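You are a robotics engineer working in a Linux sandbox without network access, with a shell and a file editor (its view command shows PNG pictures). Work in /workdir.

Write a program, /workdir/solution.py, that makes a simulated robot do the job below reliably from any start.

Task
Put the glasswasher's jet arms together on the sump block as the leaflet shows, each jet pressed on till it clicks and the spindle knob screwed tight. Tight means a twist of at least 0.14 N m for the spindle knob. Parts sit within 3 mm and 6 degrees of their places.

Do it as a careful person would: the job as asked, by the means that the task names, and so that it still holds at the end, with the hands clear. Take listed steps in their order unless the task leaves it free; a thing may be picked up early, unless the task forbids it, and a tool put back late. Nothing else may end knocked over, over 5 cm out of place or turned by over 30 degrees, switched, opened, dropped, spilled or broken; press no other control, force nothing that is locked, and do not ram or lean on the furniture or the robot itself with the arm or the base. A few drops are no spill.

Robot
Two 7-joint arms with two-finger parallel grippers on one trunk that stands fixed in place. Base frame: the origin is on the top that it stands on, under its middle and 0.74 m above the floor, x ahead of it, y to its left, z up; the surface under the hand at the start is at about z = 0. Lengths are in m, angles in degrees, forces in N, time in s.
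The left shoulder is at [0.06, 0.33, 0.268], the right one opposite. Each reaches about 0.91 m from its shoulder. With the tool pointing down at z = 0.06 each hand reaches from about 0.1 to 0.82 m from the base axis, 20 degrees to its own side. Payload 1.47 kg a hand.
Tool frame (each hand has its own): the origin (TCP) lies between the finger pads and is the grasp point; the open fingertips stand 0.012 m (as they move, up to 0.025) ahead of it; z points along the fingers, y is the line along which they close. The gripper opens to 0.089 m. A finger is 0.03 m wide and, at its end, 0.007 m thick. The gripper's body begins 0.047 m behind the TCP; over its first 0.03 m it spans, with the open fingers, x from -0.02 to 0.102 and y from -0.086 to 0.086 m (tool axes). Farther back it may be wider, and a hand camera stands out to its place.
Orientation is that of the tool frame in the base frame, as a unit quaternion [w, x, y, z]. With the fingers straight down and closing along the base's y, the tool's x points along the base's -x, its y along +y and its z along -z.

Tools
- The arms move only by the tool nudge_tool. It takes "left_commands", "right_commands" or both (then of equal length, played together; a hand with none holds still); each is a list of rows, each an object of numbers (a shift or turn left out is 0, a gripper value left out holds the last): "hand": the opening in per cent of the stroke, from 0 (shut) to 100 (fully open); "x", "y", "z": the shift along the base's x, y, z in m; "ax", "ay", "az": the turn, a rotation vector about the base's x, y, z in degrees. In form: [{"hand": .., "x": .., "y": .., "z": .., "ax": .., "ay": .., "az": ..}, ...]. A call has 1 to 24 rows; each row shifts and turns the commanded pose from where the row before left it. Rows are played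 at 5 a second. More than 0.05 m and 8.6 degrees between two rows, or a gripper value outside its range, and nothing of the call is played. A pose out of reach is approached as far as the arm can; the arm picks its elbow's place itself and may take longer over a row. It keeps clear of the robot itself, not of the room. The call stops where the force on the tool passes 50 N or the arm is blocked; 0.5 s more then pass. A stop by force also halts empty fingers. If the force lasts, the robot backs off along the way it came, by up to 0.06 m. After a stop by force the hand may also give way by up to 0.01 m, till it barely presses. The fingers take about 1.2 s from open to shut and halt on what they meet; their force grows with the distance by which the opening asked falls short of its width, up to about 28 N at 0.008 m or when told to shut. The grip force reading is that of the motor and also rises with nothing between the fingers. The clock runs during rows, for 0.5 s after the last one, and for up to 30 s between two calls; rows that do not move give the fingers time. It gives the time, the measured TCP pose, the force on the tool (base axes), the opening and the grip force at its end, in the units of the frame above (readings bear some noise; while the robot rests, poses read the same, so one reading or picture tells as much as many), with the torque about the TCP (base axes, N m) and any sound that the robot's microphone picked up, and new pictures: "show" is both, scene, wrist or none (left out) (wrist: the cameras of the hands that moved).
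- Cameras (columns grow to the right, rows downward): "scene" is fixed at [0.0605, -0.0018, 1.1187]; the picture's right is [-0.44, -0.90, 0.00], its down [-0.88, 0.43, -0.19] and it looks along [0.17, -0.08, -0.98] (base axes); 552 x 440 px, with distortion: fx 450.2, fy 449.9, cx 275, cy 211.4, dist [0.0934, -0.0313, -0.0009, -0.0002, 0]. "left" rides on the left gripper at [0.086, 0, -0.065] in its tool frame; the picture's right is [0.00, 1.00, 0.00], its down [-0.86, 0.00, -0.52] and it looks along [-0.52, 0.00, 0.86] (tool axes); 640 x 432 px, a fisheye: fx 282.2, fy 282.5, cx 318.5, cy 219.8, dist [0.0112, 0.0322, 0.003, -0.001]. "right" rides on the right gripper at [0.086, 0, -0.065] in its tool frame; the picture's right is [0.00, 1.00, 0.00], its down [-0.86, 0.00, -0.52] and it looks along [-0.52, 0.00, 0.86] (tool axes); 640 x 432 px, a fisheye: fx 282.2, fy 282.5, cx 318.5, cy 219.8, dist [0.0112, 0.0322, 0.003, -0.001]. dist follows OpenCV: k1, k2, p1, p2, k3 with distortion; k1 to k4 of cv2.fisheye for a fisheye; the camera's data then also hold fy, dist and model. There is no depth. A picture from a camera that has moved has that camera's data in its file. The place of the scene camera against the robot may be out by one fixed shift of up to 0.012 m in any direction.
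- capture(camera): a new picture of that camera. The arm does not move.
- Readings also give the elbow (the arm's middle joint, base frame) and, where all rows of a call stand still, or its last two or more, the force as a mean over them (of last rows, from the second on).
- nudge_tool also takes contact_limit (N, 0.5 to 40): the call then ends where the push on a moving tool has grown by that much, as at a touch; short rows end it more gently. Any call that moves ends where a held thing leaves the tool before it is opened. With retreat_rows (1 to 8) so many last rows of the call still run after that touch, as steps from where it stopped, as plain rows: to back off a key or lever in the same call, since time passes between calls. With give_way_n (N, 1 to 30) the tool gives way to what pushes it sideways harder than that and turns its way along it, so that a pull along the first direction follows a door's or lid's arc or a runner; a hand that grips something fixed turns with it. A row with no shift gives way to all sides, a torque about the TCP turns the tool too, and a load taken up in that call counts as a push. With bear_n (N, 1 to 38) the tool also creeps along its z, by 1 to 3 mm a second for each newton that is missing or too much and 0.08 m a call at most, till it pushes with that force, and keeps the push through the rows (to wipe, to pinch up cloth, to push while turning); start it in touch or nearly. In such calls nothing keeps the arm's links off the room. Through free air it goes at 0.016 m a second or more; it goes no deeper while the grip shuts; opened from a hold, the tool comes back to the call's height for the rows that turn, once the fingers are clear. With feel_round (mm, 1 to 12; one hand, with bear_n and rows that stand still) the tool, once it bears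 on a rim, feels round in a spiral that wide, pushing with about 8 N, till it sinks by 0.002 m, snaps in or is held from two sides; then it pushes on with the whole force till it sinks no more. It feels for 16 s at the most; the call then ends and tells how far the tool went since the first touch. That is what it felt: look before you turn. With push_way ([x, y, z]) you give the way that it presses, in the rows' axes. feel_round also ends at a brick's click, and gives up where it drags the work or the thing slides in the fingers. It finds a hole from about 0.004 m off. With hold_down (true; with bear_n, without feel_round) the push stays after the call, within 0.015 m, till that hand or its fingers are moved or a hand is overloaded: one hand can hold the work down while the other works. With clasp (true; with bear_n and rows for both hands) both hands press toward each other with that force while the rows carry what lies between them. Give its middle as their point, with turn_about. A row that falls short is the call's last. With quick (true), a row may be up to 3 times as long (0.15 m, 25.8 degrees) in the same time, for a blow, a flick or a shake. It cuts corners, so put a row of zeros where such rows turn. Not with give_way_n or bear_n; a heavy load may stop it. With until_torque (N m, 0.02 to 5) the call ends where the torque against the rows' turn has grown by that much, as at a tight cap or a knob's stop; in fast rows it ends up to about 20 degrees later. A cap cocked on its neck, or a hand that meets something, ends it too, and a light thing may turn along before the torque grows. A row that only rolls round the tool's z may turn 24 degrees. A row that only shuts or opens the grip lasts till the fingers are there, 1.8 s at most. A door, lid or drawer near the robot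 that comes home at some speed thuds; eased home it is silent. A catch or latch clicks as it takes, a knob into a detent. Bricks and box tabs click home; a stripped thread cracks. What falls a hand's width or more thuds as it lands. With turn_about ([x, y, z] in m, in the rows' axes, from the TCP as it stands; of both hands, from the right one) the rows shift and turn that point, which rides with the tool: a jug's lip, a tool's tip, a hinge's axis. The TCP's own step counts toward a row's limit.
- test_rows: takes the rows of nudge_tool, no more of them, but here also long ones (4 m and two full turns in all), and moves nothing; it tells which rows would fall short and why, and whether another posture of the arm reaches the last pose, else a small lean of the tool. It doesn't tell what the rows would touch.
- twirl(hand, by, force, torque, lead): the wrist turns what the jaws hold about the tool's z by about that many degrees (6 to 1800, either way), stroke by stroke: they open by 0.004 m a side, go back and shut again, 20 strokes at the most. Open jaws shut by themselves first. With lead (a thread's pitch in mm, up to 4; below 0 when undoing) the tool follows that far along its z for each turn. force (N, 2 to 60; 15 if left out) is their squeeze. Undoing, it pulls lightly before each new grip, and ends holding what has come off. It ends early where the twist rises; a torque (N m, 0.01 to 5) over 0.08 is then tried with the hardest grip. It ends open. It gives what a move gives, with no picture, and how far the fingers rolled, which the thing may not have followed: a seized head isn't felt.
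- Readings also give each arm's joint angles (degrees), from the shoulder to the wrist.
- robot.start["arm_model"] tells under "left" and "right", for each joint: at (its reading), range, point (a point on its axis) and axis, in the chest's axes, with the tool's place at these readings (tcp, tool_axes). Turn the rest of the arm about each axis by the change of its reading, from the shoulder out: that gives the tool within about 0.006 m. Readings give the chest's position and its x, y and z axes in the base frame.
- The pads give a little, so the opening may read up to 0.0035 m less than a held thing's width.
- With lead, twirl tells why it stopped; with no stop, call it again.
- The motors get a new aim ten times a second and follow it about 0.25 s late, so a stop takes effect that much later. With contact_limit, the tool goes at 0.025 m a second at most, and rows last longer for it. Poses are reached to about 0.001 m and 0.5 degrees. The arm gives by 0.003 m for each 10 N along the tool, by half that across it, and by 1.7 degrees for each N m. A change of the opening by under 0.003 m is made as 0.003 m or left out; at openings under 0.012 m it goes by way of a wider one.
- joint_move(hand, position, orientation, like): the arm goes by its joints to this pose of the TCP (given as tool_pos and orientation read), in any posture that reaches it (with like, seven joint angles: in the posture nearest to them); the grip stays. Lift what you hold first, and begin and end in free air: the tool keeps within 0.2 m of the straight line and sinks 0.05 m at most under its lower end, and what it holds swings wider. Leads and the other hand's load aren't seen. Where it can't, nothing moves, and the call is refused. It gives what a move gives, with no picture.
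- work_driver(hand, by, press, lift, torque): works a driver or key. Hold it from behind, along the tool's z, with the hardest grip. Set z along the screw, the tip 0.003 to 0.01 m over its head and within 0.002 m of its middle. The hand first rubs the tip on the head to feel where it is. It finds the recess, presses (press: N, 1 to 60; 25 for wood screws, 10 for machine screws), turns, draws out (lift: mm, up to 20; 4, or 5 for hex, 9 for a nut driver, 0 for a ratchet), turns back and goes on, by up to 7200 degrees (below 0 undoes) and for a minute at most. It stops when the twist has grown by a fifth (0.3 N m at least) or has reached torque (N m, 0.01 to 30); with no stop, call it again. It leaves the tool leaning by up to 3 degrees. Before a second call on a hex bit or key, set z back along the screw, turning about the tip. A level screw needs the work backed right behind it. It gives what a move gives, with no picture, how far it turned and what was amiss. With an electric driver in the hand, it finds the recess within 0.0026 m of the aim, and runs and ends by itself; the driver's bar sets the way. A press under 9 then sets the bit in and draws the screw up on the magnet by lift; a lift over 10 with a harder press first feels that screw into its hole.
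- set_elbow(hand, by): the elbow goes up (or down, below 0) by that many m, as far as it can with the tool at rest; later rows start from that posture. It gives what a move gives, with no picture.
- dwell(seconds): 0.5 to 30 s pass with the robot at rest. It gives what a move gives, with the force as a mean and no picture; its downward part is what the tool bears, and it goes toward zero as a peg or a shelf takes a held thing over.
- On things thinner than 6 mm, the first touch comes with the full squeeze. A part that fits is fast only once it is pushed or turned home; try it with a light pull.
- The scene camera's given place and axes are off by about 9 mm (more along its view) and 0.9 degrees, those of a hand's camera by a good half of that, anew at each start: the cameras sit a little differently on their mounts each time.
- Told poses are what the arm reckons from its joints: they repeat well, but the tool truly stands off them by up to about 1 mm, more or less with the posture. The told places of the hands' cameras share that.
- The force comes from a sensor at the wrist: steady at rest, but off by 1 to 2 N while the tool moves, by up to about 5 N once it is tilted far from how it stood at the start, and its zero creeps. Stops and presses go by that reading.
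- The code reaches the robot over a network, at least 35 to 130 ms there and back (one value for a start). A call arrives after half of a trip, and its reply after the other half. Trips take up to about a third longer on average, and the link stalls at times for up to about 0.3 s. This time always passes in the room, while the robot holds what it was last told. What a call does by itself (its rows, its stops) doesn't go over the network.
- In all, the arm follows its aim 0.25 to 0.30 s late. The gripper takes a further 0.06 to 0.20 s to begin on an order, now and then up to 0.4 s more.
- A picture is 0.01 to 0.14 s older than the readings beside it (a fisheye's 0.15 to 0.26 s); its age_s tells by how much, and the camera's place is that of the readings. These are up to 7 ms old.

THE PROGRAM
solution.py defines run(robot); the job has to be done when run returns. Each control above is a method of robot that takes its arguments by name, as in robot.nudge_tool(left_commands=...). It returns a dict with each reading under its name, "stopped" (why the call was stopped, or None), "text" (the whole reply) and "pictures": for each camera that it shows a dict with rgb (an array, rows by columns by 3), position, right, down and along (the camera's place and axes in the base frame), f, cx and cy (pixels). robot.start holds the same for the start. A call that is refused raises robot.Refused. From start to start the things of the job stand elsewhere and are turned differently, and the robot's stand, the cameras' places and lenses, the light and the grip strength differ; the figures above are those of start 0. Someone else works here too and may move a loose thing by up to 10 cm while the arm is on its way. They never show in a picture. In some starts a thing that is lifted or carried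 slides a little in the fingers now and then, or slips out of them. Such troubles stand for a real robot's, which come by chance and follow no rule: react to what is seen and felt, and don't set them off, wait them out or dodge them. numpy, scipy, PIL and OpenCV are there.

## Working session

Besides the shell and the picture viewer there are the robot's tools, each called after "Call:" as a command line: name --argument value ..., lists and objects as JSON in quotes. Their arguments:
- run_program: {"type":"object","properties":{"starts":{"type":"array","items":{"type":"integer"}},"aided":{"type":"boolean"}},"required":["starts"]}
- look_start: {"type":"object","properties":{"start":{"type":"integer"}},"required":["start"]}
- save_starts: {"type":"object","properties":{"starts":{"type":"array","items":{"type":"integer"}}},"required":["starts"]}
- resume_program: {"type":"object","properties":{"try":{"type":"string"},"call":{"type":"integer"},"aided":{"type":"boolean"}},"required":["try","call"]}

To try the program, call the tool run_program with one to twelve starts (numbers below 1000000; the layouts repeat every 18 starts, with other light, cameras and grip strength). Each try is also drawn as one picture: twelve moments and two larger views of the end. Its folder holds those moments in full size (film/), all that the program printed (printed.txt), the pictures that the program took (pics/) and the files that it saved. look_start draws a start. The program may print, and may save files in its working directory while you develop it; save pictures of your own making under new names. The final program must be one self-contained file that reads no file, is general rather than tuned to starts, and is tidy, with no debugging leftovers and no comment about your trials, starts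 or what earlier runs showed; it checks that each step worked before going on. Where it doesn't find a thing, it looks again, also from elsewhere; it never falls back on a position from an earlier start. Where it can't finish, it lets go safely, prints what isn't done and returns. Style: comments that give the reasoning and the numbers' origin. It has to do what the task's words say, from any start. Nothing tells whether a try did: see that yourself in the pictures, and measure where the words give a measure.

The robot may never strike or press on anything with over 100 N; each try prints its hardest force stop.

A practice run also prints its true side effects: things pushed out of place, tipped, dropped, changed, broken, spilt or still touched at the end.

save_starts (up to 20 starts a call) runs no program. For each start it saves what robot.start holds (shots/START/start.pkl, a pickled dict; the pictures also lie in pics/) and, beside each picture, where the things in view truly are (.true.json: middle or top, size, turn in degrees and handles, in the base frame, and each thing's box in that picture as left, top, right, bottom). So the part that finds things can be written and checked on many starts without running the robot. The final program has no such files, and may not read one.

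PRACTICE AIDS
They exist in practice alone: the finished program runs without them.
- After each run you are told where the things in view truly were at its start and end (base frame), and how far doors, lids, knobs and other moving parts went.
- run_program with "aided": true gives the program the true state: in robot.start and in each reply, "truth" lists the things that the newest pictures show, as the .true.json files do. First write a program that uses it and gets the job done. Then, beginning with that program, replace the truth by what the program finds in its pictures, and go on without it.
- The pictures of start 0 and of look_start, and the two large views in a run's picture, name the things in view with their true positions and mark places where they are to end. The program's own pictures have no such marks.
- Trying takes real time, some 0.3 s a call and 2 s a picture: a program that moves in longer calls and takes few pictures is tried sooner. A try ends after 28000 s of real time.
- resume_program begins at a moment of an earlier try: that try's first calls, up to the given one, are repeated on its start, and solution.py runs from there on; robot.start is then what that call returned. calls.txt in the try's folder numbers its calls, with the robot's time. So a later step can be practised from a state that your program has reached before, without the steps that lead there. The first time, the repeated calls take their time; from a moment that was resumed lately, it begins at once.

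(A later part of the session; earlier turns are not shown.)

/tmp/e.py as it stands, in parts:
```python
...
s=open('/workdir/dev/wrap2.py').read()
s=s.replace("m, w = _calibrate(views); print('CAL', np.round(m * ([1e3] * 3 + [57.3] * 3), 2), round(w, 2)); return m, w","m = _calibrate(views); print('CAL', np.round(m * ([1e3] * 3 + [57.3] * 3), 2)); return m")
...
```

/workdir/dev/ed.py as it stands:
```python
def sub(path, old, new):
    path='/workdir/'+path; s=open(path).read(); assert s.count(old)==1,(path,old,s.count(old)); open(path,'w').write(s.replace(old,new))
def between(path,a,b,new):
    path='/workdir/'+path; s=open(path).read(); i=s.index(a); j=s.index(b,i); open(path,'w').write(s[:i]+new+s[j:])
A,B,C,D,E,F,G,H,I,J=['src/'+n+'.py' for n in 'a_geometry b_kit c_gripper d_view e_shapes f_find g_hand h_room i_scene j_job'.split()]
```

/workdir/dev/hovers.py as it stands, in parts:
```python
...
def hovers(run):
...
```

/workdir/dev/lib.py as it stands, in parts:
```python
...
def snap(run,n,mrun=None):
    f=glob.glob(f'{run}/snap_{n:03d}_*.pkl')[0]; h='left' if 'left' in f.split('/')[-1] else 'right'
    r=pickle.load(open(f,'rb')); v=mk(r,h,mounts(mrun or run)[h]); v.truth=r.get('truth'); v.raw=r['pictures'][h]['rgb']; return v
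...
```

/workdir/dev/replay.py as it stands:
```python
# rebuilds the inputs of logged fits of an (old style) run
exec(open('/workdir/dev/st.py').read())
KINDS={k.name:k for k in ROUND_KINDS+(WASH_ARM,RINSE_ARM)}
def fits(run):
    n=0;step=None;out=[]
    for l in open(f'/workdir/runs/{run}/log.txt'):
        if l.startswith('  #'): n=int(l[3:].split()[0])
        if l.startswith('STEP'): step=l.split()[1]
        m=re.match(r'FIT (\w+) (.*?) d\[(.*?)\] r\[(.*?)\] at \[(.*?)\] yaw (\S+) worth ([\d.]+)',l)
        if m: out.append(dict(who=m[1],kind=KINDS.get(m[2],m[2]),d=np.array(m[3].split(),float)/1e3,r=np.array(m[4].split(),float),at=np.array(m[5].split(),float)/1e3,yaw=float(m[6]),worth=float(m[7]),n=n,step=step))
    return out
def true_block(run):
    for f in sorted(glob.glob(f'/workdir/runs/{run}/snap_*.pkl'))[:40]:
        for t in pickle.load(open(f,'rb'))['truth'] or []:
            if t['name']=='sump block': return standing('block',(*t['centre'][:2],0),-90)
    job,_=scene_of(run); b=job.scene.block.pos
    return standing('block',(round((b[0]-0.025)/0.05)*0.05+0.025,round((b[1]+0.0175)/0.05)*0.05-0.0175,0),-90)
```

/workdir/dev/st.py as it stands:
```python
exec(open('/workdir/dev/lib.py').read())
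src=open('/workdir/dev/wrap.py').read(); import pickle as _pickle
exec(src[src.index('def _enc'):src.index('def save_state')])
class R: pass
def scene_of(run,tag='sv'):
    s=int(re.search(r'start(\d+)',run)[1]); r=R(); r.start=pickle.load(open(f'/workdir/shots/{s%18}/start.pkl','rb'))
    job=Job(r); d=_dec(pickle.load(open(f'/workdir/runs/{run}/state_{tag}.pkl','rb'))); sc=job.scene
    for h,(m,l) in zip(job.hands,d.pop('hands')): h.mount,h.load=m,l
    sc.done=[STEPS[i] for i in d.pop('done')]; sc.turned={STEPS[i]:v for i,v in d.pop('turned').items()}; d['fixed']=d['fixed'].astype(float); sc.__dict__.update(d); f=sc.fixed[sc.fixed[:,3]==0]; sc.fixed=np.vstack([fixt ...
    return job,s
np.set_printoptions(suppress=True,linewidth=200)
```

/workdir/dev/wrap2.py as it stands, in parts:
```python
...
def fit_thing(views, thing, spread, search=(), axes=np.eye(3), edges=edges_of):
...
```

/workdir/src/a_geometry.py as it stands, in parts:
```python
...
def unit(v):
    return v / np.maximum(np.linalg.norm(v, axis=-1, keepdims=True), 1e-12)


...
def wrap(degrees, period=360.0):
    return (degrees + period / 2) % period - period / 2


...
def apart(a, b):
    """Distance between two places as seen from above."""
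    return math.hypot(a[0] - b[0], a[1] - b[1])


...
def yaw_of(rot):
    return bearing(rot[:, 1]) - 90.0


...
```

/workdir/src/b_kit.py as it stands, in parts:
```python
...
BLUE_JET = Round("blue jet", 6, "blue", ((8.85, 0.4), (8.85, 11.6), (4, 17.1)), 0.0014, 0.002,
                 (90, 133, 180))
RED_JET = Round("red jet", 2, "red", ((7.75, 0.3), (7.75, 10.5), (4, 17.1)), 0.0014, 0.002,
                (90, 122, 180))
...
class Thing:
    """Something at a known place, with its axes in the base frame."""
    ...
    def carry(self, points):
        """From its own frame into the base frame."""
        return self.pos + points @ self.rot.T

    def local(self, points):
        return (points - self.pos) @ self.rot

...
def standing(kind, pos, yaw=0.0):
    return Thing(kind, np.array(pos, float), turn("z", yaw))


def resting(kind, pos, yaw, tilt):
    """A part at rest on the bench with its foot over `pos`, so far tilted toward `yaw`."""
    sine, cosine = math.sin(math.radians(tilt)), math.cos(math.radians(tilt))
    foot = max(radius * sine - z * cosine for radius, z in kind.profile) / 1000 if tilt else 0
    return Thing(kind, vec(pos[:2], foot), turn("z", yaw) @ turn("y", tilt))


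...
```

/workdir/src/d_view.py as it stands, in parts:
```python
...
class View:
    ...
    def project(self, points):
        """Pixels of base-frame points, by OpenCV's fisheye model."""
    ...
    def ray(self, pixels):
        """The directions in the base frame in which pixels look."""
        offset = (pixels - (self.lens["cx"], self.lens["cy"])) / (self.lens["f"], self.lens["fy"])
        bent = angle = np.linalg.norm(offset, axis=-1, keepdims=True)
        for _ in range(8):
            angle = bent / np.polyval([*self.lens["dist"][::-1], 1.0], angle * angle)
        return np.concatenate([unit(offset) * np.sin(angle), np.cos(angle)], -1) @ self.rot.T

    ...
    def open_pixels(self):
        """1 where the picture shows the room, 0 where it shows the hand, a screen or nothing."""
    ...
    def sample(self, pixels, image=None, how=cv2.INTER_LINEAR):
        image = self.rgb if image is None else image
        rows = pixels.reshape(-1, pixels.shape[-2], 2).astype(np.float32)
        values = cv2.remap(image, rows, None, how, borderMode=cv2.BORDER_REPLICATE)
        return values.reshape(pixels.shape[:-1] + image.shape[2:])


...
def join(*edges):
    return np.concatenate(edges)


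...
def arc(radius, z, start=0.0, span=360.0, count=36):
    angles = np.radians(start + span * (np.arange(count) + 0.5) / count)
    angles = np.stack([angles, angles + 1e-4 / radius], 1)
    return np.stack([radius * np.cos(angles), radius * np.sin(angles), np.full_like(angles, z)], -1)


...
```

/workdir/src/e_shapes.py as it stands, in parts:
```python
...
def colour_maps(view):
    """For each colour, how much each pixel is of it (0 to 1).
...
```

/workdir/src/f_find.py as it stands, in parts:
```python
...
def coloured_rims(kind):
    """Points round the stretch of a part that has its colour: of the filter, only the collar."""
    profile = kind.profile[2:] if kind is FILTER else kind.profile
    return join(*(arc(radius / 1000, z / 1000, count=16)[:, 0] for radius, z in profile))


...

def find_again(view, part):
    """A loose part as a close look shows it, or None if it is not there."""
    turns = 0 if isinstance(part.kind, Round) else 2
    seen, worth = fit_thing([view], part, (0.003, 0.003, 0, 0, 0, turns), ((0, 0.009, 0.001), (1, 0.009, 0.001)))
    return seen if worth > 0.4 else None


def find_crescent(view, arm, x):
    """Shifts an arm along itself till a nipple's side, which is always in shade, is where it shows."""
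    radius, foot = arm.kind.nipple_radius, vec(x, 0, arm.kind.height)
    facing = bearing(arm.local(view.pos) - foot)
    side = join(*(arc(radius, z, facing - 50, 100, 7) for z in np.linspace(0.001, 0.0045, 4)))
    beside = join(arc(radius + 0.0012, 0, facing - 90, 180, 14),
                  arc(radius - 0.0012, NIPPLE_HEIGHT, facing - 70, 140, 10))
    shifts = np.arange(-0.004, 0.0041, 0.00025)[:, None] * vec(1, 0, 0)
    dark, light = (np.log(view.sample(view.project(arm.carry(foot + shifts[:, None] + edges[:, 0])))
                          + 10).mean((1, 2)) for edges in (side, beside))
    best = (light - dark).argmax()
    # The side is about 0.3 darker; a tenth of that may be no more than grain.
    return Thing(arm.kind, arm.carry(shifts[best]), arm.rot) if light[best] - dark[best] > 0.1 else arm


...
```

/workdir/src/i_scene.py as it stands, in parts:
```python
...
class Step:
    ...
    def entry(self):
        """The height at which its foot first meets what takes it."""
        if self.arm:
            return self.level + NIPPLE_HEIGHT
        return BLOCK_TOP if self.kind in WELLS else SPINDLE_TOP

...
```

```bash
cd /workdir && python - <<'E'
exec(open('/workdir/dev/ed.py').read())
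sub(F,'''    return join(*(arc(radius / 1000, z / 1000, count=16)[:, 0] for radius, z in profile))''','''    return join(*(arc(radius / 1000, z / 1000, count=24)[:, 0] for radius, z in profile))''')
between(F,'def find_again','def find_crescent','''def patch_outline(view, part):
    """The outline, to a third of a pixel, of the patch of the part's colour that is nearest to it."""
    mask = (colour_maps(view)[part.kind.colour] * view.open_pixels()).astype(np.float32)
    mask = (cv2.resize(mask, None, fx=3, fy=3) > 0.5).astype(np.uint8)
    outlines = [(contour[:, 0] - 1) / 3 for contour in cv2.findContours(
        mask, cv2.RETR_EXTERNAL, cv2.CHAIN_APPROX_NONE)[0] if len(contour) > 150]
    return min(outlines, key=lambda pixels: np.linalg.norm(pixels.mean(0) - view.project(part.middle)),
               default=None)


def match_outline(view, outline, part):
    """Shifts a part onto an outline; gives how far they still differ (px) and the part so shifted.

    They are compared by how far each reaches in 36 directions. Blur may shrink a patch all round.
    """
    ways = unit(arc(1, 0)[:, 0, :2])
    for _ in range(2):
        pixels = view.project(part.carry(coloured_rims(part.kind)))
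        gaps = (outline @ ways.T).max(0) - (pixels @ ways.T).max(0)
        shift = 2 * gaps @ ways / len(ways)
        way = view.ray(view.project(part.middle) + shift)
        middle = view.pos + way * (part.middle[2] - view.pos[2]) / way[2]
        part = Thing(part.kind, part.pos + middle - part.middle, part.rot)
    return np.std(gaps - ways @ shift) + 0.1 * abs(gaps.mean() + 1), part


def socket_sign(view, part):
    """For a jet whose foot would face the camera, 1 if its dark socket shows and -1 if not; else 0."""
    if part.kind not in (BLUE_JET, RED_JET) or unit(part.local(view.pos))[2] > -0.5:
        return 0
    inner, outer = (view.sample(view.project(part.carry(arc(radius, 0)[:, 0]))).mean()
                    for radius in (0.002, 0.006))
    return 1 if inner < 0.8 * outer else -1


def find_again(view, part):
    """A loose part as a close look shows it, however it rests, or None if it is not there."""
    kind, is_round = part.kind, isinstance(part.kind, Round)
    seen, worth = fit_thing([view], part, (0.003, 0.003, 0, 0, 0, 0 if is_round else 2),
                            ((0, 0.009, 0.001), (1, 0.009, 0.001)))
    outline = patch_outline(view, part) if is_round else None
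    if outline is None:
        return seen if worth > 0.4 else None
    # Edges that are found speak for a way of resting, an outline that differs speaks against it.
    rated = [(worth - min(match_outline(view, outline, seen)[0], 1.2) + 0.1, worth, seen)]
    for tilt in (0, *kind.tilts):
        poses = [resting(kind, part.middle, yaw, tilt)
                 for yaw in (range(0, 360, 6) if tilt % 180 else (part.yaw,))]
        misfit, pose = min((match_outline(view, outline, pose) for pose in poses), key=lambda pair: pair[0])
        pose, worth = fit_thing([view], pose, (0.001, 0.001, 0, 0, 0, 0))
        if apart(pose.middle, part.middle) < 0.03:
            rated.append((worth - min(misfit, 1.2), worth, pose))
    _, worth, seen = max(rated, key=lambda entry: entry[0] + 0.3 * socket_sign(view, entry[2]))
    return seen if worth > 0.4 else None


''')
E
cat > dev/t_again.py <<'E'
exec(open('/workdir/dev/hovers.py').read()); exec(open('/workdir/dev/replay.py').read())
if sys.argv[1]=='drops':
  for run in sys.argv[2:]:
    for r,n,v,p,t in hovers(run):
        t0=time.time(); s=find_again(v,p)
        print(r[-2:],n,p.kind.name[:6],'T',t and t['tilt'],s and (round(s.tilt),round(wrap(s.yaw-yaw_of(v.tool_rot))) if s.tilt%180>1 else 0,t and (1e3*(s.middle-t['centre'])).round(1)),'t%.1f'%(time.time()-t0))
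else:
  for run in sys.argv[1:]:
    run=run.split('/')[-1]; out=[]
    for f in fits(run):
        if f['who'] in ('pick','find_again') and isinstance(f['kind'],Round):
            v=snap('/workdir/runs/'+run,f['n']); p=standing(f['kind'],f['at']-f['d']); s=find_again(v,p)
            T=[t for t in v.truth or [] if t['name']==p.kind.name]; t=min(T,key=lambda t:apart(t['centre'],p.pos)) if T else None
            if not s or s.fallen or apart(s.pos,f['at'])>0.0005 or (t and t['tilt']>10): out.append('\n    #%d %s w%.2f -> %s truth tilt %s off %s'%(f['n'],p.kind.name,f['worth'],s and (round(s.tilt),round(1e3*apart(s.pos,f['at']),1)),t and t['tilt'],t and round(1e3*apart(t['centre'],p.pos))))
            else: out.append('.')
    print(run,''.join(out),flush=True)
E
python dev/t_again.py drops 028_start75 028_start77 028_start81 | grep -v "slip r"; (python dev/t_again.py runs/018_start5* > /tmp/d1.txt & python dev/t_again.py runs/018_start6* runs/024* > /tmp/d2.txt; wait; cat /tmp/d1.txt /tmp/d2.txt)
```

```text
75 349 blue j T None (133, 178, None) t0.2
75 356 blue j T None (0, 0, None) t0.2
75 363 spindl T None (0, 0, None) t0.1
75 370 blue j T None (90, 178, None) t0.2
75 377 red je T None (90, -170, None) t0.2
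75 396 filter T None (0, 0, None) t0.2
75 417 blue j T None (0, 0, None) t0.2
75 433 blue j T None (0, 0, None) t0.2
75 444 spacer T None (0, 0, None) t0.1
75 451 blue j T None (90, 44, None) t0.2
75 465 red je T None (90, 132, None) t0.2
75 476 overfl T None (90, 170, None) t0.1
77 299 overfl T 0 (0, 0, array([-0.1,  1.3, -0.1])) t0.1
77 309 blue j T 0 (0, 0, array([ 2.1, -1.3, -0.4])) t0.2
77 318 spindl T 0 (0, 0, array([ 1.9, -1. , -0.5])) t0.1
77 327 blue j T 135 (133, -140, array([ 1.3, -2.2, -0.2])) t0.2
77 334 blue j T 88 (90, -2, array([ 1.8, -0.1, -0.2])) t0.2
77 348 spacer T 180 (0, 0, array([ 1.4, -0.2, -0.3])) t0.1
77 358 filter T 0 (0, 0, array([ 1.8, -0.5, -0.3])) t0.1
77 366 blue j T 90 (90, 170, array([ 2.8,  0.3, -0.1])) t0.2
77 373 blue j T 88 (90, 90, array([ 2.1,  0.2, -0.2])) t0.2
77 403 blue j T 88 (133, -112, array([ 1.1,  0.7, -0.2])) t0.2
77 411 red je T 0 (0, 0, array([ 1.1, -0.7, -0.4])) t0.2
77 420 red je T 0 (0, 0, array([ 0.8, -0.1, -0.4])) t0.2
81 346 blue j T 88 (90, 178, array([ 0.4,  0.8, -0.1])) t0.2
81 353 red je T 88 (90, -74, array([ 0.6, -0.2, -0.2])) t0.2
81 360 blue j T 86 (90, -130, array([ 0.7,  0.2, -0.2])) t0.2
81 367 blue j T 135 (133, -100, array([ 0.8, -0. , -0.2])) t0.2
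81 374 blue j T 135 (133, 170, array([ 0.8, -0.6, -0.2])) t0.2
81 381 blue j T 88 (90, -28, array([ 0.5, -0.5, -0.2])) t0.2
81 408 blue j T 90 (90, 36, array([ 0. ,  0.5, -0.2])) t0.2
81 415 spacer T 90 (90, -104, array([ 1.8,  1.2, -0.1])) t0.1
81 423 red je T 0 (0, 0, array([ 0.6, -1.4, -0.4])) t0.2
81 431 overfl T 90 None t0.1
018_start54 ................
018_start55 ...........
018_start56 ................
018_start57 ...............
    #1123 red jet w0.60 -> (90, 9.8) truth tilt 88 off 4
    #1245 red jet w0.59 -> (90, 9.7) truth tilt 90 off 3
018_start58 ................
018_start59 ...............
018_start60 ..............
018_start61 ...............
    #862 red jet w0.74 -> (0, 1.3) truth tilt 0 off 1.
018_start62 .......................
018_start63 .................
018_start64 ................
018_start65 .......
    #469 blue jet w0.42 -> (133, 0.1) truth tilt 135 off 4
    #587 blue jet w0.48 -> (133, 1.3) truth tilt 135 off 4
    #702 blue jet w0.45 -> (133, 1.5) truth tilt 135 off 3
024_start66 ..................
024_start67 ..........
```

```bash
cd /workdir; ls; ls dev src runs; wc -l src/*
```

```text
__pycache__
dev
pics
runs
shots
solution.py
src
src_bak2
src_bak3
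src_bak4
start0
view
dev:
_blob.py
_stop.py
ba.pkl
ba.py
base.py
blob.py
build.sh
cam.py
drops.py
e1.py
e2.py
e3.py
e4.py
ed.py
fing.py
hovers.py
kin.py
lg.sh
lib.py
loads.py
met.py
met2.py
met3.py
mounts.pkl
presses.py
replay.py
seg.sh
slides.py
st.py
t.py
t_again.py
t_black.py
t_black2.py
t_dry.py
t_nip.py
t_plan.py
t_survey.py
t_sv.py
tr.sh
wrap.py
wrap2.py
x1.py
x2.py
x3.py
x4.py
x5.py
x6.py
x7.py
x8.py
x9.py

runs:
002_start10
003_start0
004_start0
005_start0
005_start11
005_start2
005_start5
006_start19
006_start21
006_start22
006_start28
006_start31
006_start34
007_start0
008_start0
009_start0
010_start0
011_start0
012_start0
013_start36
013_start37
013_start38
013_start39
013_start40
013_start41
013_start42
013_start43
013_start44
014_start45
014_start46
014_start47
014_start48
014_start49
014_start50
014_start51
014_start52
014_start53
015_start36
015_start49
016_start36
017_start36
018_start54
018_start55
018_start56
018_start57
018_start58
018_start59
018_start60
018_start61
018_start62
018_start63
018_start64
018_start65
019_start0
020_start57
021_start57
022_start17
023_start17
024_start66
024_start67
025_start67
026_start66
027_start66
028_start75
028_start77
028_start81

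src:
a_geometry.py
b_kit.py
c_gripper.py
d_view.py
e_shapes.py
f_find.py
g_hand.py
h_room.py
i_scene.py
j_job.py
   65 src/a_geometry.py
  141 src/b_kit.py
   46 src/c_gripper.py
  219 src/d_view.py
  144 src/e_shapes.py
  252 src/f_find.py
  191 src/g_hand.py
  198 src/h_room.py
  244 src/i_scene.py
  461 src/j_job.py
 1961 total
```

```bash
cd /workdir; cat src/a_*.py src/b_*.py src/c_*.py src/d_*.py
```

```text
import copy
import math
from dataclasses import dataclass
from itertools import chain, product

import cv2
import numpy as np
from scipy.optimize import least_squares
from scipy.spatial.transform import Rotation


# ---------------------------------------------------------------------------------- geometry

UP = np.array([0.0, 0.0, 1.0])


def vec(*parts):
    return np.hstack(parts).astype(float)


def unit(v):
    return v / np.maximum(np.linalg.norm(v, axis=-1, keepdims=True), 1e-12)


def turn(axis, degrees):
    return Rotation.from_euler(axis, degrees, degrees=True).as_matrix()


def wrap(degrees, period=360.0):
    return (degrees + period / 2) % period - period / 2


def heading(degrees):
    return vec(math.cos(math.radians(degrees)), math.sin(math.radians(degrees)), 0)


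def bearing(v):
    return math.degrees(math.atan2(v[1], v[0]))


def apart(a, b):
    """Distance between two places as seen from above."""
    return math.hypot(a[0] - b[0], a[1] - b[1])


def pointing_down(yaw, lean=0.0):
    """Tool axes with the fingers down and the hand camera looking toward `yaw`.

    A lean swings the fingertips toward `yaw`, about the line along which they close.
    """
    return turn("z", yaw) @ turn("y", -lean) @ np.diag([-1.0, 1.0, -1.0])


def yaw_of(rot):
    return bearing(rot[:, 1]) - 90.0


def lean_of(rot):
    return math.degrees(math.atan2(-rot[2, 0], -rot[2, 2]))


class Trouble(Exception):
    """A step went wrong in a way that its caller has to deal with."""


# ----------------------------------------------------------------------------------- the kit
# Sizes were measured in calibrated hand-camera pictures. A part's place is the middle of its foot.

@dataclass(frozen=True)
class Round:
    """A turned part."""
    name: str
    count: int
    colour: str
    profile: tuple      # (radius, height) in mm, from the foot up
    bore: float         # radius of the hole in its top
    grip: float         # height of the fingertips over its foot when it is held
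    tilts: tuple = (90,)    # how else it can come to rest after a fall

    @property
    def radius(self):
        return max(radius for radius, _ in self.profile) / 1000

    @property
    def height(self):
        return self.profile[-1][1] / 1000


@dataclass(frozen=True)
class JetArm:
    """A tapered bar with a round hub, nipples on top and a coloured cap on each end."""
    name: str
    count: int
    colour: str
    radius: float       # of the hub
    height: float
    reach: float        # from the hub's middle to the cap
    half_widths: tuple  # at the hub and at the cap
    nipples: tuple      # their distances from the hub's middle, on either side
    nipple_radius: float
    play: float         # the degrees by which it can rock on the spindle
    grip: float
    bore: float = 0.0065

    def width_at(self, x):
        return 2 * np.interp(x, (self.radius, self.reach), self.half_widths)


PIPE = Round("overflow pipe", 1, "black", ((11.9, 0.7), (11.9, 51.7)), 0.0088, 0.033)
FILTER = Round("filter", 1, "yellow", ((22.4, 0.7), (22.4, 38), (24.8, 38), (24.8, 49.5)), 0.0195, 0.032,
               (86, 180))
RING = Round("slip ring", 2, "white", ((17, 0.3), (17, 8.6)), 0.0065, 0.001)
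SPACER = Round("spacer", 1, "green", ((12.9, 0.3), (12.9, 21.5)), 0.0064, 0.004)
KNOB = Round("spindle knob", 1, "black", ((14.6, 0.4), (14.6, 15)), 0.0042, 0.002)
BLUE_JET = Round("blue jet", 6, "blue", ((8.85, 0.4), (8.85, 11.6), (4, 17.1)), 0.0014, 0.002,
                 (90, 133, 180))
RED_JET = Round("red jet", 2, "red", ((7.75, 0.3), (7.75, 10.5), (4, 17.1)), 0.0014, 0.002,
                (90, 122, 180))
WASH_ARM = JetArm("wash arm", 1, "blue", 0.0219, 0.0198, 0.134, (0.0175, 0.0131),
                  (0.048, 0.084, 0.120), 0.0039, 3.8, 0.003)
RINSE_ARM = JetArm("rinse arm", 1, "red", 0.0159, 0.0138, 0.113, (0.0116, 0.0081),
                   (0.100,), 0.0029, 7.3, 0.002)
ROUND_KINDS = (FILTER, BLUE_JET, RED_JET, SPACER, RING, PIPE, KNOB)

NIPPLE_HEIGHT = 0.0061
CAP_LENGTH = 0.007

# The sump block: its origin is on the bench under the spindle, its x points to the filter's well.
BLOCK_HALF = (0.105, 0.055)
BLOCK_TOP = 0.031
WELL_FLOOR = 0.008
WELLS = {PIPE: (-0.068, 0.0127), FILTER: (0.068, 0.0235)}     # place along x, radius
BOSS_TOP = 0.066
SHOULDER_TOP = 0.140    # where the 12 mm spindle ends and its 8 mm thread begins
SPINDLE_TOP = 0.156
SPINDLE = Round("spindle", 1, "grey", ((6, 0), (6, 156)), 0, 0)
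SPINDLE_PROFILE = ((21.4, 31), (19.1, 66), (6, 66), (6, 140), (3.6, 140), (3.6, 156))

# The leaflet leans back from its front foot.
LEAFLET_WIDTH, LEAFLET_DEPTH, LEAFLET_HEIGHT = 0.42, 0.193, 0.265


@dataclass(eq=False)
class Thing:
    """Something at a known place, with its axes in the base frame."""
    kind: object
    pos: np.ndarray
    rot: np.ndarray

    @property
    def yaw(self):
        """The way its x points; for a part that has fallen over, the way its top points."""
        return yaw_of(self.rot)

    @property
    def tilt(self):
        return math.degrees(math.acos(np.clip(self.rot[2, 2], -1, 1)))

    @property
    def middle(self):
        return self.carry(self.kind.height / 2 * UP)

    @property
    def fallen(self):
        return self.tilt > 45

    def carry(self, points):
        """From its own frame into the base frame."""
        return self.pos + points @ self.rot.T

    def local(self, points):
        return (points - self.pos) @ self.rot

    def seen_from(self, pos, rot):
        """The same thing in the frame that has this place and these axes."""
        return Thing(self.kind, (self.pos - pos) @ rot, rot.T @ self.rot)

    def bounds(self):
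        """The corners of the box round it, in its own frame."""
        kind = self.kind
        if isinstance(kind, Round):
            corner = vec(kind.radius, kind.radius, kind.height)
        elif isinstance(kind, JetArm):
            corner = vec(kind.reach + CAP_LENGTH, kind.half_widths[0], kind.height)
        else:
            corner = vec(BLOCK_HALF, BLOCK_TOP)
        return corner * (-1, -1, 0), corner


def standing(kind, pos, yaw=0.0):
    return Thing(kind, np.array(pos, float), turn("z", yaw))


def resting(kind, pos, yaw, tilt):
    """A part at rest on the bench with its foot over `pos`, so far tilted toward `yaw`."""
    sine, cosine = math.sin(math.radians(tilt)), math.cos(math.radians(tilt))
    foot = max(radius * sine - z * cosine for radius, z in kind.profile) / 1000 if tilt else 0
    return Thing(kind, vec(pos[:2], foot), turn("z", yaw) @ turn("y", tilt))


def settled(part):
    """How a part comes to rest when it is let go just over the bench."""
    tilts = (0, *part.kind.tilts) if isinstance(part.kind, Round) else (0,)
    return resting(part.kind, part.pos, part.yaw, min(tilts, key=lambda tilt: abs(tilt - part.tilt)))


# ----------------------------------------------------------------------------------- gripper

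STROKE = 0.089


def tip_lead(width):
    """How far the fingertips stand ahead of the TCP.

    Each finger swings on a 55 mm link, which gives the data sheet's 12 mm open and 25 mm at most.
    """
    return math.sqrt(0.055 ** 2 - (width / 2 - 0.009) ** 2) - 0.0297


def gripper_boxes(width):
    """The hand as boxes in the tool frame, each reaching from its front face z back to the wrist.

    Rows are x from, x to, y from, y to, z; sizes as one hand's camera shows the other hand.
    """
    half, tip = width / 2, tip_lead(width)
    finger = [(-0.0165, 0.0165, half, half + 0.007, tip),
              (-0.0165, 0.0165, half, half + 0.014, tip - 0.011),
              (-0.016, 0.016, half, half + 0.028, tip - 0.036),
              (-0.012, 0.012, half, half + 0.042, tip - 0.050),
              (-0.012, 0.012, half, min(half + 0.054, 0.089), tip - 0.060)]
    mirrored = [(x0, x1, -y1, -y0, z) for x0, x1, y0, y1, z in finger]
    body = [(-0.028, 0.028, -0.056, 0.056, -0.046),
            (-0.039, 0.039, -0.056, 0.056, -0.085),
            (0.0, 0.108, -0.017, 0.017, -0.060),       # the camera on its stalk
            (-0.059, 0.0, -0.022, 0.022, -0.078),      # the small box opposite the camera
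            (-0.048, 0.048, -0.048, 0.048, -0.15)]     # the wrist
    return np.array(finger + mirrored + body)


def finger_outline(width):
    """Straight stretches of the fingers' outline against the bench, in the tool frame."""
    stretches = [((-10.0, 0.04, -1.69), (11.0, 0.04, -1.69), 12),       # pad's front edge
                 ((-14.17, 0.04, -5.0), (-14.17, 0.04, -26.0), 12),     # pad's far edge
                 ((16.34, 6.86, -3.0), (16.34, 6.86, -13.0), 8),        # finger's near edge
                 ((16.21, 3.8, -2.85), (16.21, 5.8, -2.85), 3)]         # fingertip
    if width < 0.06:
        stretches.append(((8.31, 13.81, -15.0), (8.31, 13.81, -28.0), 8))  # rib on its back
    tip = vec(0, width / 2, tip_lead(width))
    return join(*(line((tip + np.array(a) / 1000) * side, (tip + np.array(b) / 1000) * side, count)
                  for a, b, count in stretches for side in (vec(1, 1, 1), vec(1, -1, 1))))


# ---------------------------------------------------------------------------------- pictures

# The hand camera's nominal place and axes (right, down, along) in the tool frame.
CAMERA_PLACE = np.array([0.086, 0.0, -0.065])
CAMERA_AXES = Rotation.from_euler("zy", [90, -31.12], degrees=True).as_matrix()


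class View:
    """A hand camera's picture with the pose of the tool that took it."""

    def __init__(self, picture, tool_pos, tool_rot, width, mount):
        self.lens = {key: picture[key] for key in ("f", "fy", "cx", "cy", "dist")}
        self.rgb = cv2.GaussianBlur(picture["rgb"].astype(np.float32), (0, 0), 0.6)
        self.tool_pos, self.tool_rot, self.width = tool_pos, tool_rot, width
        self.screens = []       # things that hide what is behind them
        self.colours = self.unhidden = None
        self.set_mount(mount)

    def set_mount(self, mount):
        """`mount` is the camera's shift (m) and turn (rad) off its nominal place, in its axes."""
        self.pos = self.from_tool(CAMERA_PLACE + CAMERA_AXES @ mount[:3])
        self.rot = self.tool_rot @ CAMERA_AXES @ Rotation.from_rotvec(mount[3:6]).as_matrix()

    def from_tool(self, points):
        return self.tool_pos + points @ self.tool_rot.T

    def past(self, screens):
        """The same picture, for looking at what is not behind these things."""
        view = copy.copy(self)
        view.screens, view.unhidden = screens, None
        return view

    def project(self, points):
        """Pixels of base-frame points, by OpenCV's fisheye model."""
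        x, y, z = np.moveaxis((points - self.pos) @ self.rot, -1, 0)
        radius = np.maximum(np.hypot(x, y), 1e-9)
        angle = np.minimum(np.arctan2(radius, z), 1.6)
        scale = angle * np.polyval([*self.lens["dist"][::-1], 1.0], angle * angle) / radius
        return np.stack([self.lens["cx"] + self.lens["f"] * x * scale,
                         self.lens["cy"] + self.lens["fy"] * y * scale], -1)

    def ray(self, pixels):
        """The directions in the base frame in which pixels look."""
        offset = (pixels - (self.lens["cx"], self.lens["cy"])) / (self.lens["f"], self.lens["fy"])
        bent = angle = np.linalg.norm(offset, axis=-1, keepdims=True)
        for _ in range(8):
            angle = bent / np.polyval([*self.lens["dist"][::-1], 1.0], angle * angle)
        return np.concatenate([unit(offset) * np.sin(angle), np.cos(angle)], -1) @ self.rot.T

    def in_frame(self, pixels):
        """Within the picture and its image circle, whose rim is black from about 325 px on."""
        rows, columns = self.rgb.shape[:2]
        u, v = pixels[..., 0], pixels[..., 1]
        return ((u > 3) & (u < columns - 4) & (v > 3) & (v < rows - 4)
                & (np.hypot(u - self.lens["cx"], v - self.lens["cy"]) < 315))

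    def hidden(self, points, margin=0.001):
        """Which points lie behind the hand's own fingers or body, or behind a screen."""
        tool = Thing("hand", self.tool_pos, self.tool_rot)
        boxes = [(tool, vec(x0, y0, -0.15), vec(x1, y1, z))
                 for x0, x1, y0, y1, z in gripper_boxes(self.width)[:11]]
        behind = np.zeros(points.shape[:-1], bool)
        for frame, low, high in boxes + [(thing, *thing.bounds()) for thing in self.screens]:
            eye = frame.local(self.pos)
            way = frame.local(points) - eye
            way = np.where(np.abs(way) < 1e-9, 1e-9, way)
            first, second = (low - margin - eye) / way, (high + margin - eye) / way
            enter, leave = np.minimum(first, second).max(-1), np.maximum(first, second).min(-1)
            behind |= (enter < leave) & (enter < 1) & (leave > 0)
        return behind

    def sees(self, points):
        return self.in_frame(self.project(points)) & ~self.hidden(points)

    def open_pixels(self):
        """1 where the picture shows the room, 0 where it shows the hand, a screen or nothing."""
        if self.unhidden is None:
            rows, columns = self.rgb.shape[:2]
            pixels = np.dstack(np.meshgrid(np.arange(1.5, columns, 4), np.arange(1.5, rows, 4)))
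            free = self.in_frame(pixels) & ~self.hidden(self.pos + self.ray(pixels), 0.002)
            self.unhidden = cv2.resize(free.astype(np.float32), (columns, rows))
        return self.unhidden

    def sample(self, pixels, image=None, how=cv2.INTER_LINEAR):
        image = self.rgb if image is None else image
        rows = pixels.reshape(-1, pixels.shape[-2], 2).astype(np.float32)
        values = cv2.remap(image, rows, None, how, borderMode=cv2.BORDER_REPLICATE)
        return values.reshape(pixels.shape[:-1] + image.shape[2:])


# Edges of a model are arrays of shape (n, 2, 3): a point on an edge and a second one 0.1 mm
# further along it, so that moving or projecting the array takes the edge's direction along.

def join(*edges):
    return np.concatenate(edges)


def line(start, end, count):
    points = np.linspace(start, end, count)
    return np.stack([points, points + 1e-4 * unit(np.subtract(end, start))], 1)


def arc(radius, z, start=0.0, span=360.0, count=36):
    angles = np.radians(start + span * (np.arange(count) + 0.5) / count)
    angles = np.stack([angles, angles + 1e-4 / radius], 1)
    return np.stack([radius * np.cos(angles), radius * np.sin(angles), np.full_like(angles, z)], -1)


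def across(view, edges):
    """Where edges lie in the picture, and the direction across them."""
    pixels = view.project(edges)
    along = unit(pixels[..., 1, :] - pixels[..., 0, :])
    return pixels[..., 0, :], np.stack([along[..., 1], -along[..., 0]], -1)


def edge_contrast(view, edges):
    """Relative change of colour over 2 px across each edge; edges may have leading axes."""
    pixels, normals = across(view, edges)
    a, b = view.sample(pixels + normals), view.sample(pixels - normals)
    return np.linalg.norm(a - b, axis=-1) / (np.linalg.norm(a + b, axis=-1) / 2 + 20)


def nearest_edges(view, edges, reach):
    """Looks up to `reach` px across each model edge for the picture's edge, to a fraction of a px.

    Gives the pixels, the normals and which of them showed an edge at all.
    """
    pixels, normals = across(view, edges)
    steps = np.arange(-reach - 0.75, reach + 0.8, 0.25)
    colours = view.sample(pixels[:, None] + steps[:, None] * normals[:, None], how=cv2.INTER_CUBIC)
    slope = np.linalg.norm(colours[:, 4:] - colours[:, :-4], axis=-1)
    left, middle, right = slope[:, :-2], slope[:, 1:-1], slope[:, 2:]
    steps = steps[3:-3]
    peaks = middle * ((middle >= left) & (middle > right)) / (1 + (steps / reach) ** 2)
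    pick = np.arange(len(edges)), peaks.argmax(1)
    bend = np.minimum(left[pick] - 2 * middle[pick] + right[pick], -1e-6)
    offset = steps[pick[1]] + 0.25 * np.clip((left[pick] - right[pick]) / (2 * bend), -1, 1)
    # Grain alone makes slopes of up to about 3 grey levels a pixel.
    return pixels + offset[:, None] * normals, normals, peaks[pick] > 3.5


def best_guess(views, model, guesses):
    """Of the guessed parameters, those whose edges show the most contrast."""
    scores = np.zeros(len(guesses))
    for view in views:
        edges = np.array([model(view, guess) for guess in guesses])
        pixels = view.project(edges[..., 0, :])
        # The cap and the root keep a few glaring edges from outvoting many faint ones.
        contrast = np.sqrt(np.minimum(edge_contrast(view, edges), 0.25))
        shown = view.sample(pixels, view.open_pixels()) > 0.9
        if shown.any():
            scores += np.where(shown, contrast, contrast[shown].mean()).sum(1)
    return np.array(guesses[scores.argmax()], float)


def fit_edges(views, model, start, spread, reaches=(3.0, 1.5, 1.0), occluded=True):
    """Adjusts the parameters of `model(view, parameters)` till its edges lie on the pictures'.

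    `spread` tells how far each parameter may be expected to lie from `start`. Gives the
    parameters, how many edges were found within 0.7 px, and how many were in sight.
    """
    start, spread = np.array(start, float), np.array(spread, float)
    values = start.copy()
    for reach in reaches:
        matches, shown_count = [], 0
        for view in views:
            edges = model(view, values)
            shown = view.sees(edges[:, 0]) if occluded else np.ones(len(edges), bool)
            pixels, normals, found = nearest_edges(view, edges, reach)
            keep = shown & found
            matches.append((view, keep, pixels[keep], normals[keep]))
            shown_count += shown.sum()
        if sum(keep.sum() for _, keep, _, _ in matches) < 2 * len(values) + 4:
            return values, 0, shown_count

        def misses(trial):
            points = [model(view, trial)[keep, 0] for view, keep, _, _ in matches]
            return np.concatenate([((view.project(at) - pixels) * normals).sum(1) for at, (
                view, _, pixels, normals) in zip(points, matches)])

        def cost(steps):
            # A good edge is found to about 0.2 px, which sets the weight of the expectation.
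            return np.r_[misses(start + steps * spread), 0.2 * steps / np.hypot(1, steps / 3) ** 0.5]

        steps = least_squares(cost, (values - start) / spread, loss="cauchy", f_scale=0.25 * reach,
                              max_nfev=12).x
        values = start + steps * spread
    return values, (np.abs(misses(values)) < 0.7).sum(), shown_count


def calibrate(views):
    """Finds how a hand camera really sits on its mount, from the fingers in its pictures.

    The fingers are the one thing whose place in the tool frame is known exactly, and they stand
    just where the camera has to be right. Pictures at several openings fix all six freedoms.
    """
    # The mount may be out by 2 cm, so first try shifts on a grid of 1.5 x 1.5 x 3 mm.
    shifts = np.mgrid[-0.018:0.0181:0.0015, -0.018:0.0181:0.0015, -0.024:0.0241:0.003]
    shifts = shifts.reshape(3, -1).T
    scores = np.zeros(len(shifts))
    for view in views:
        view.set_mount(np.zeros(6))
        edges = view.from_tool(finger_outline(view.width)[::2])
        pixels, normals = across(view, edges[None] - (shifts @ view.rot.T)[:, None, None])
        grey = cv2.GaussianBlur(np.log(view.rgb.mean(2) + 10), (0, 0), 1.5)
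        a, b = view.sample(pixels + 3 * normals, grey), view.sample(pixels - 3 * normals, grey)
        # Fingers are black: an edge counts the more, the darker its dark side is.
        dark = np.minimum(a, b) < np.percentile(grey[grey > math.log(14)], 25)
        scores += (np.minimum(np.abs(a - b), 0.6) * dark).sum(1)

    def model(view, mount):
        view.set_mount(mount)
        return view.from_tool(finger_outline(view.width))

    # The camera's axes are good to about 0.4 degrees (0.007 rad).
    return fit_edges(views, model, vec(shifts[scores.argmax()], 0, 0, 0),
                     [0.003] * 3 + [0.007] * 3, reaches=(5.0, 3.0, 1.5, 1.0), occluded=False)[0]
```

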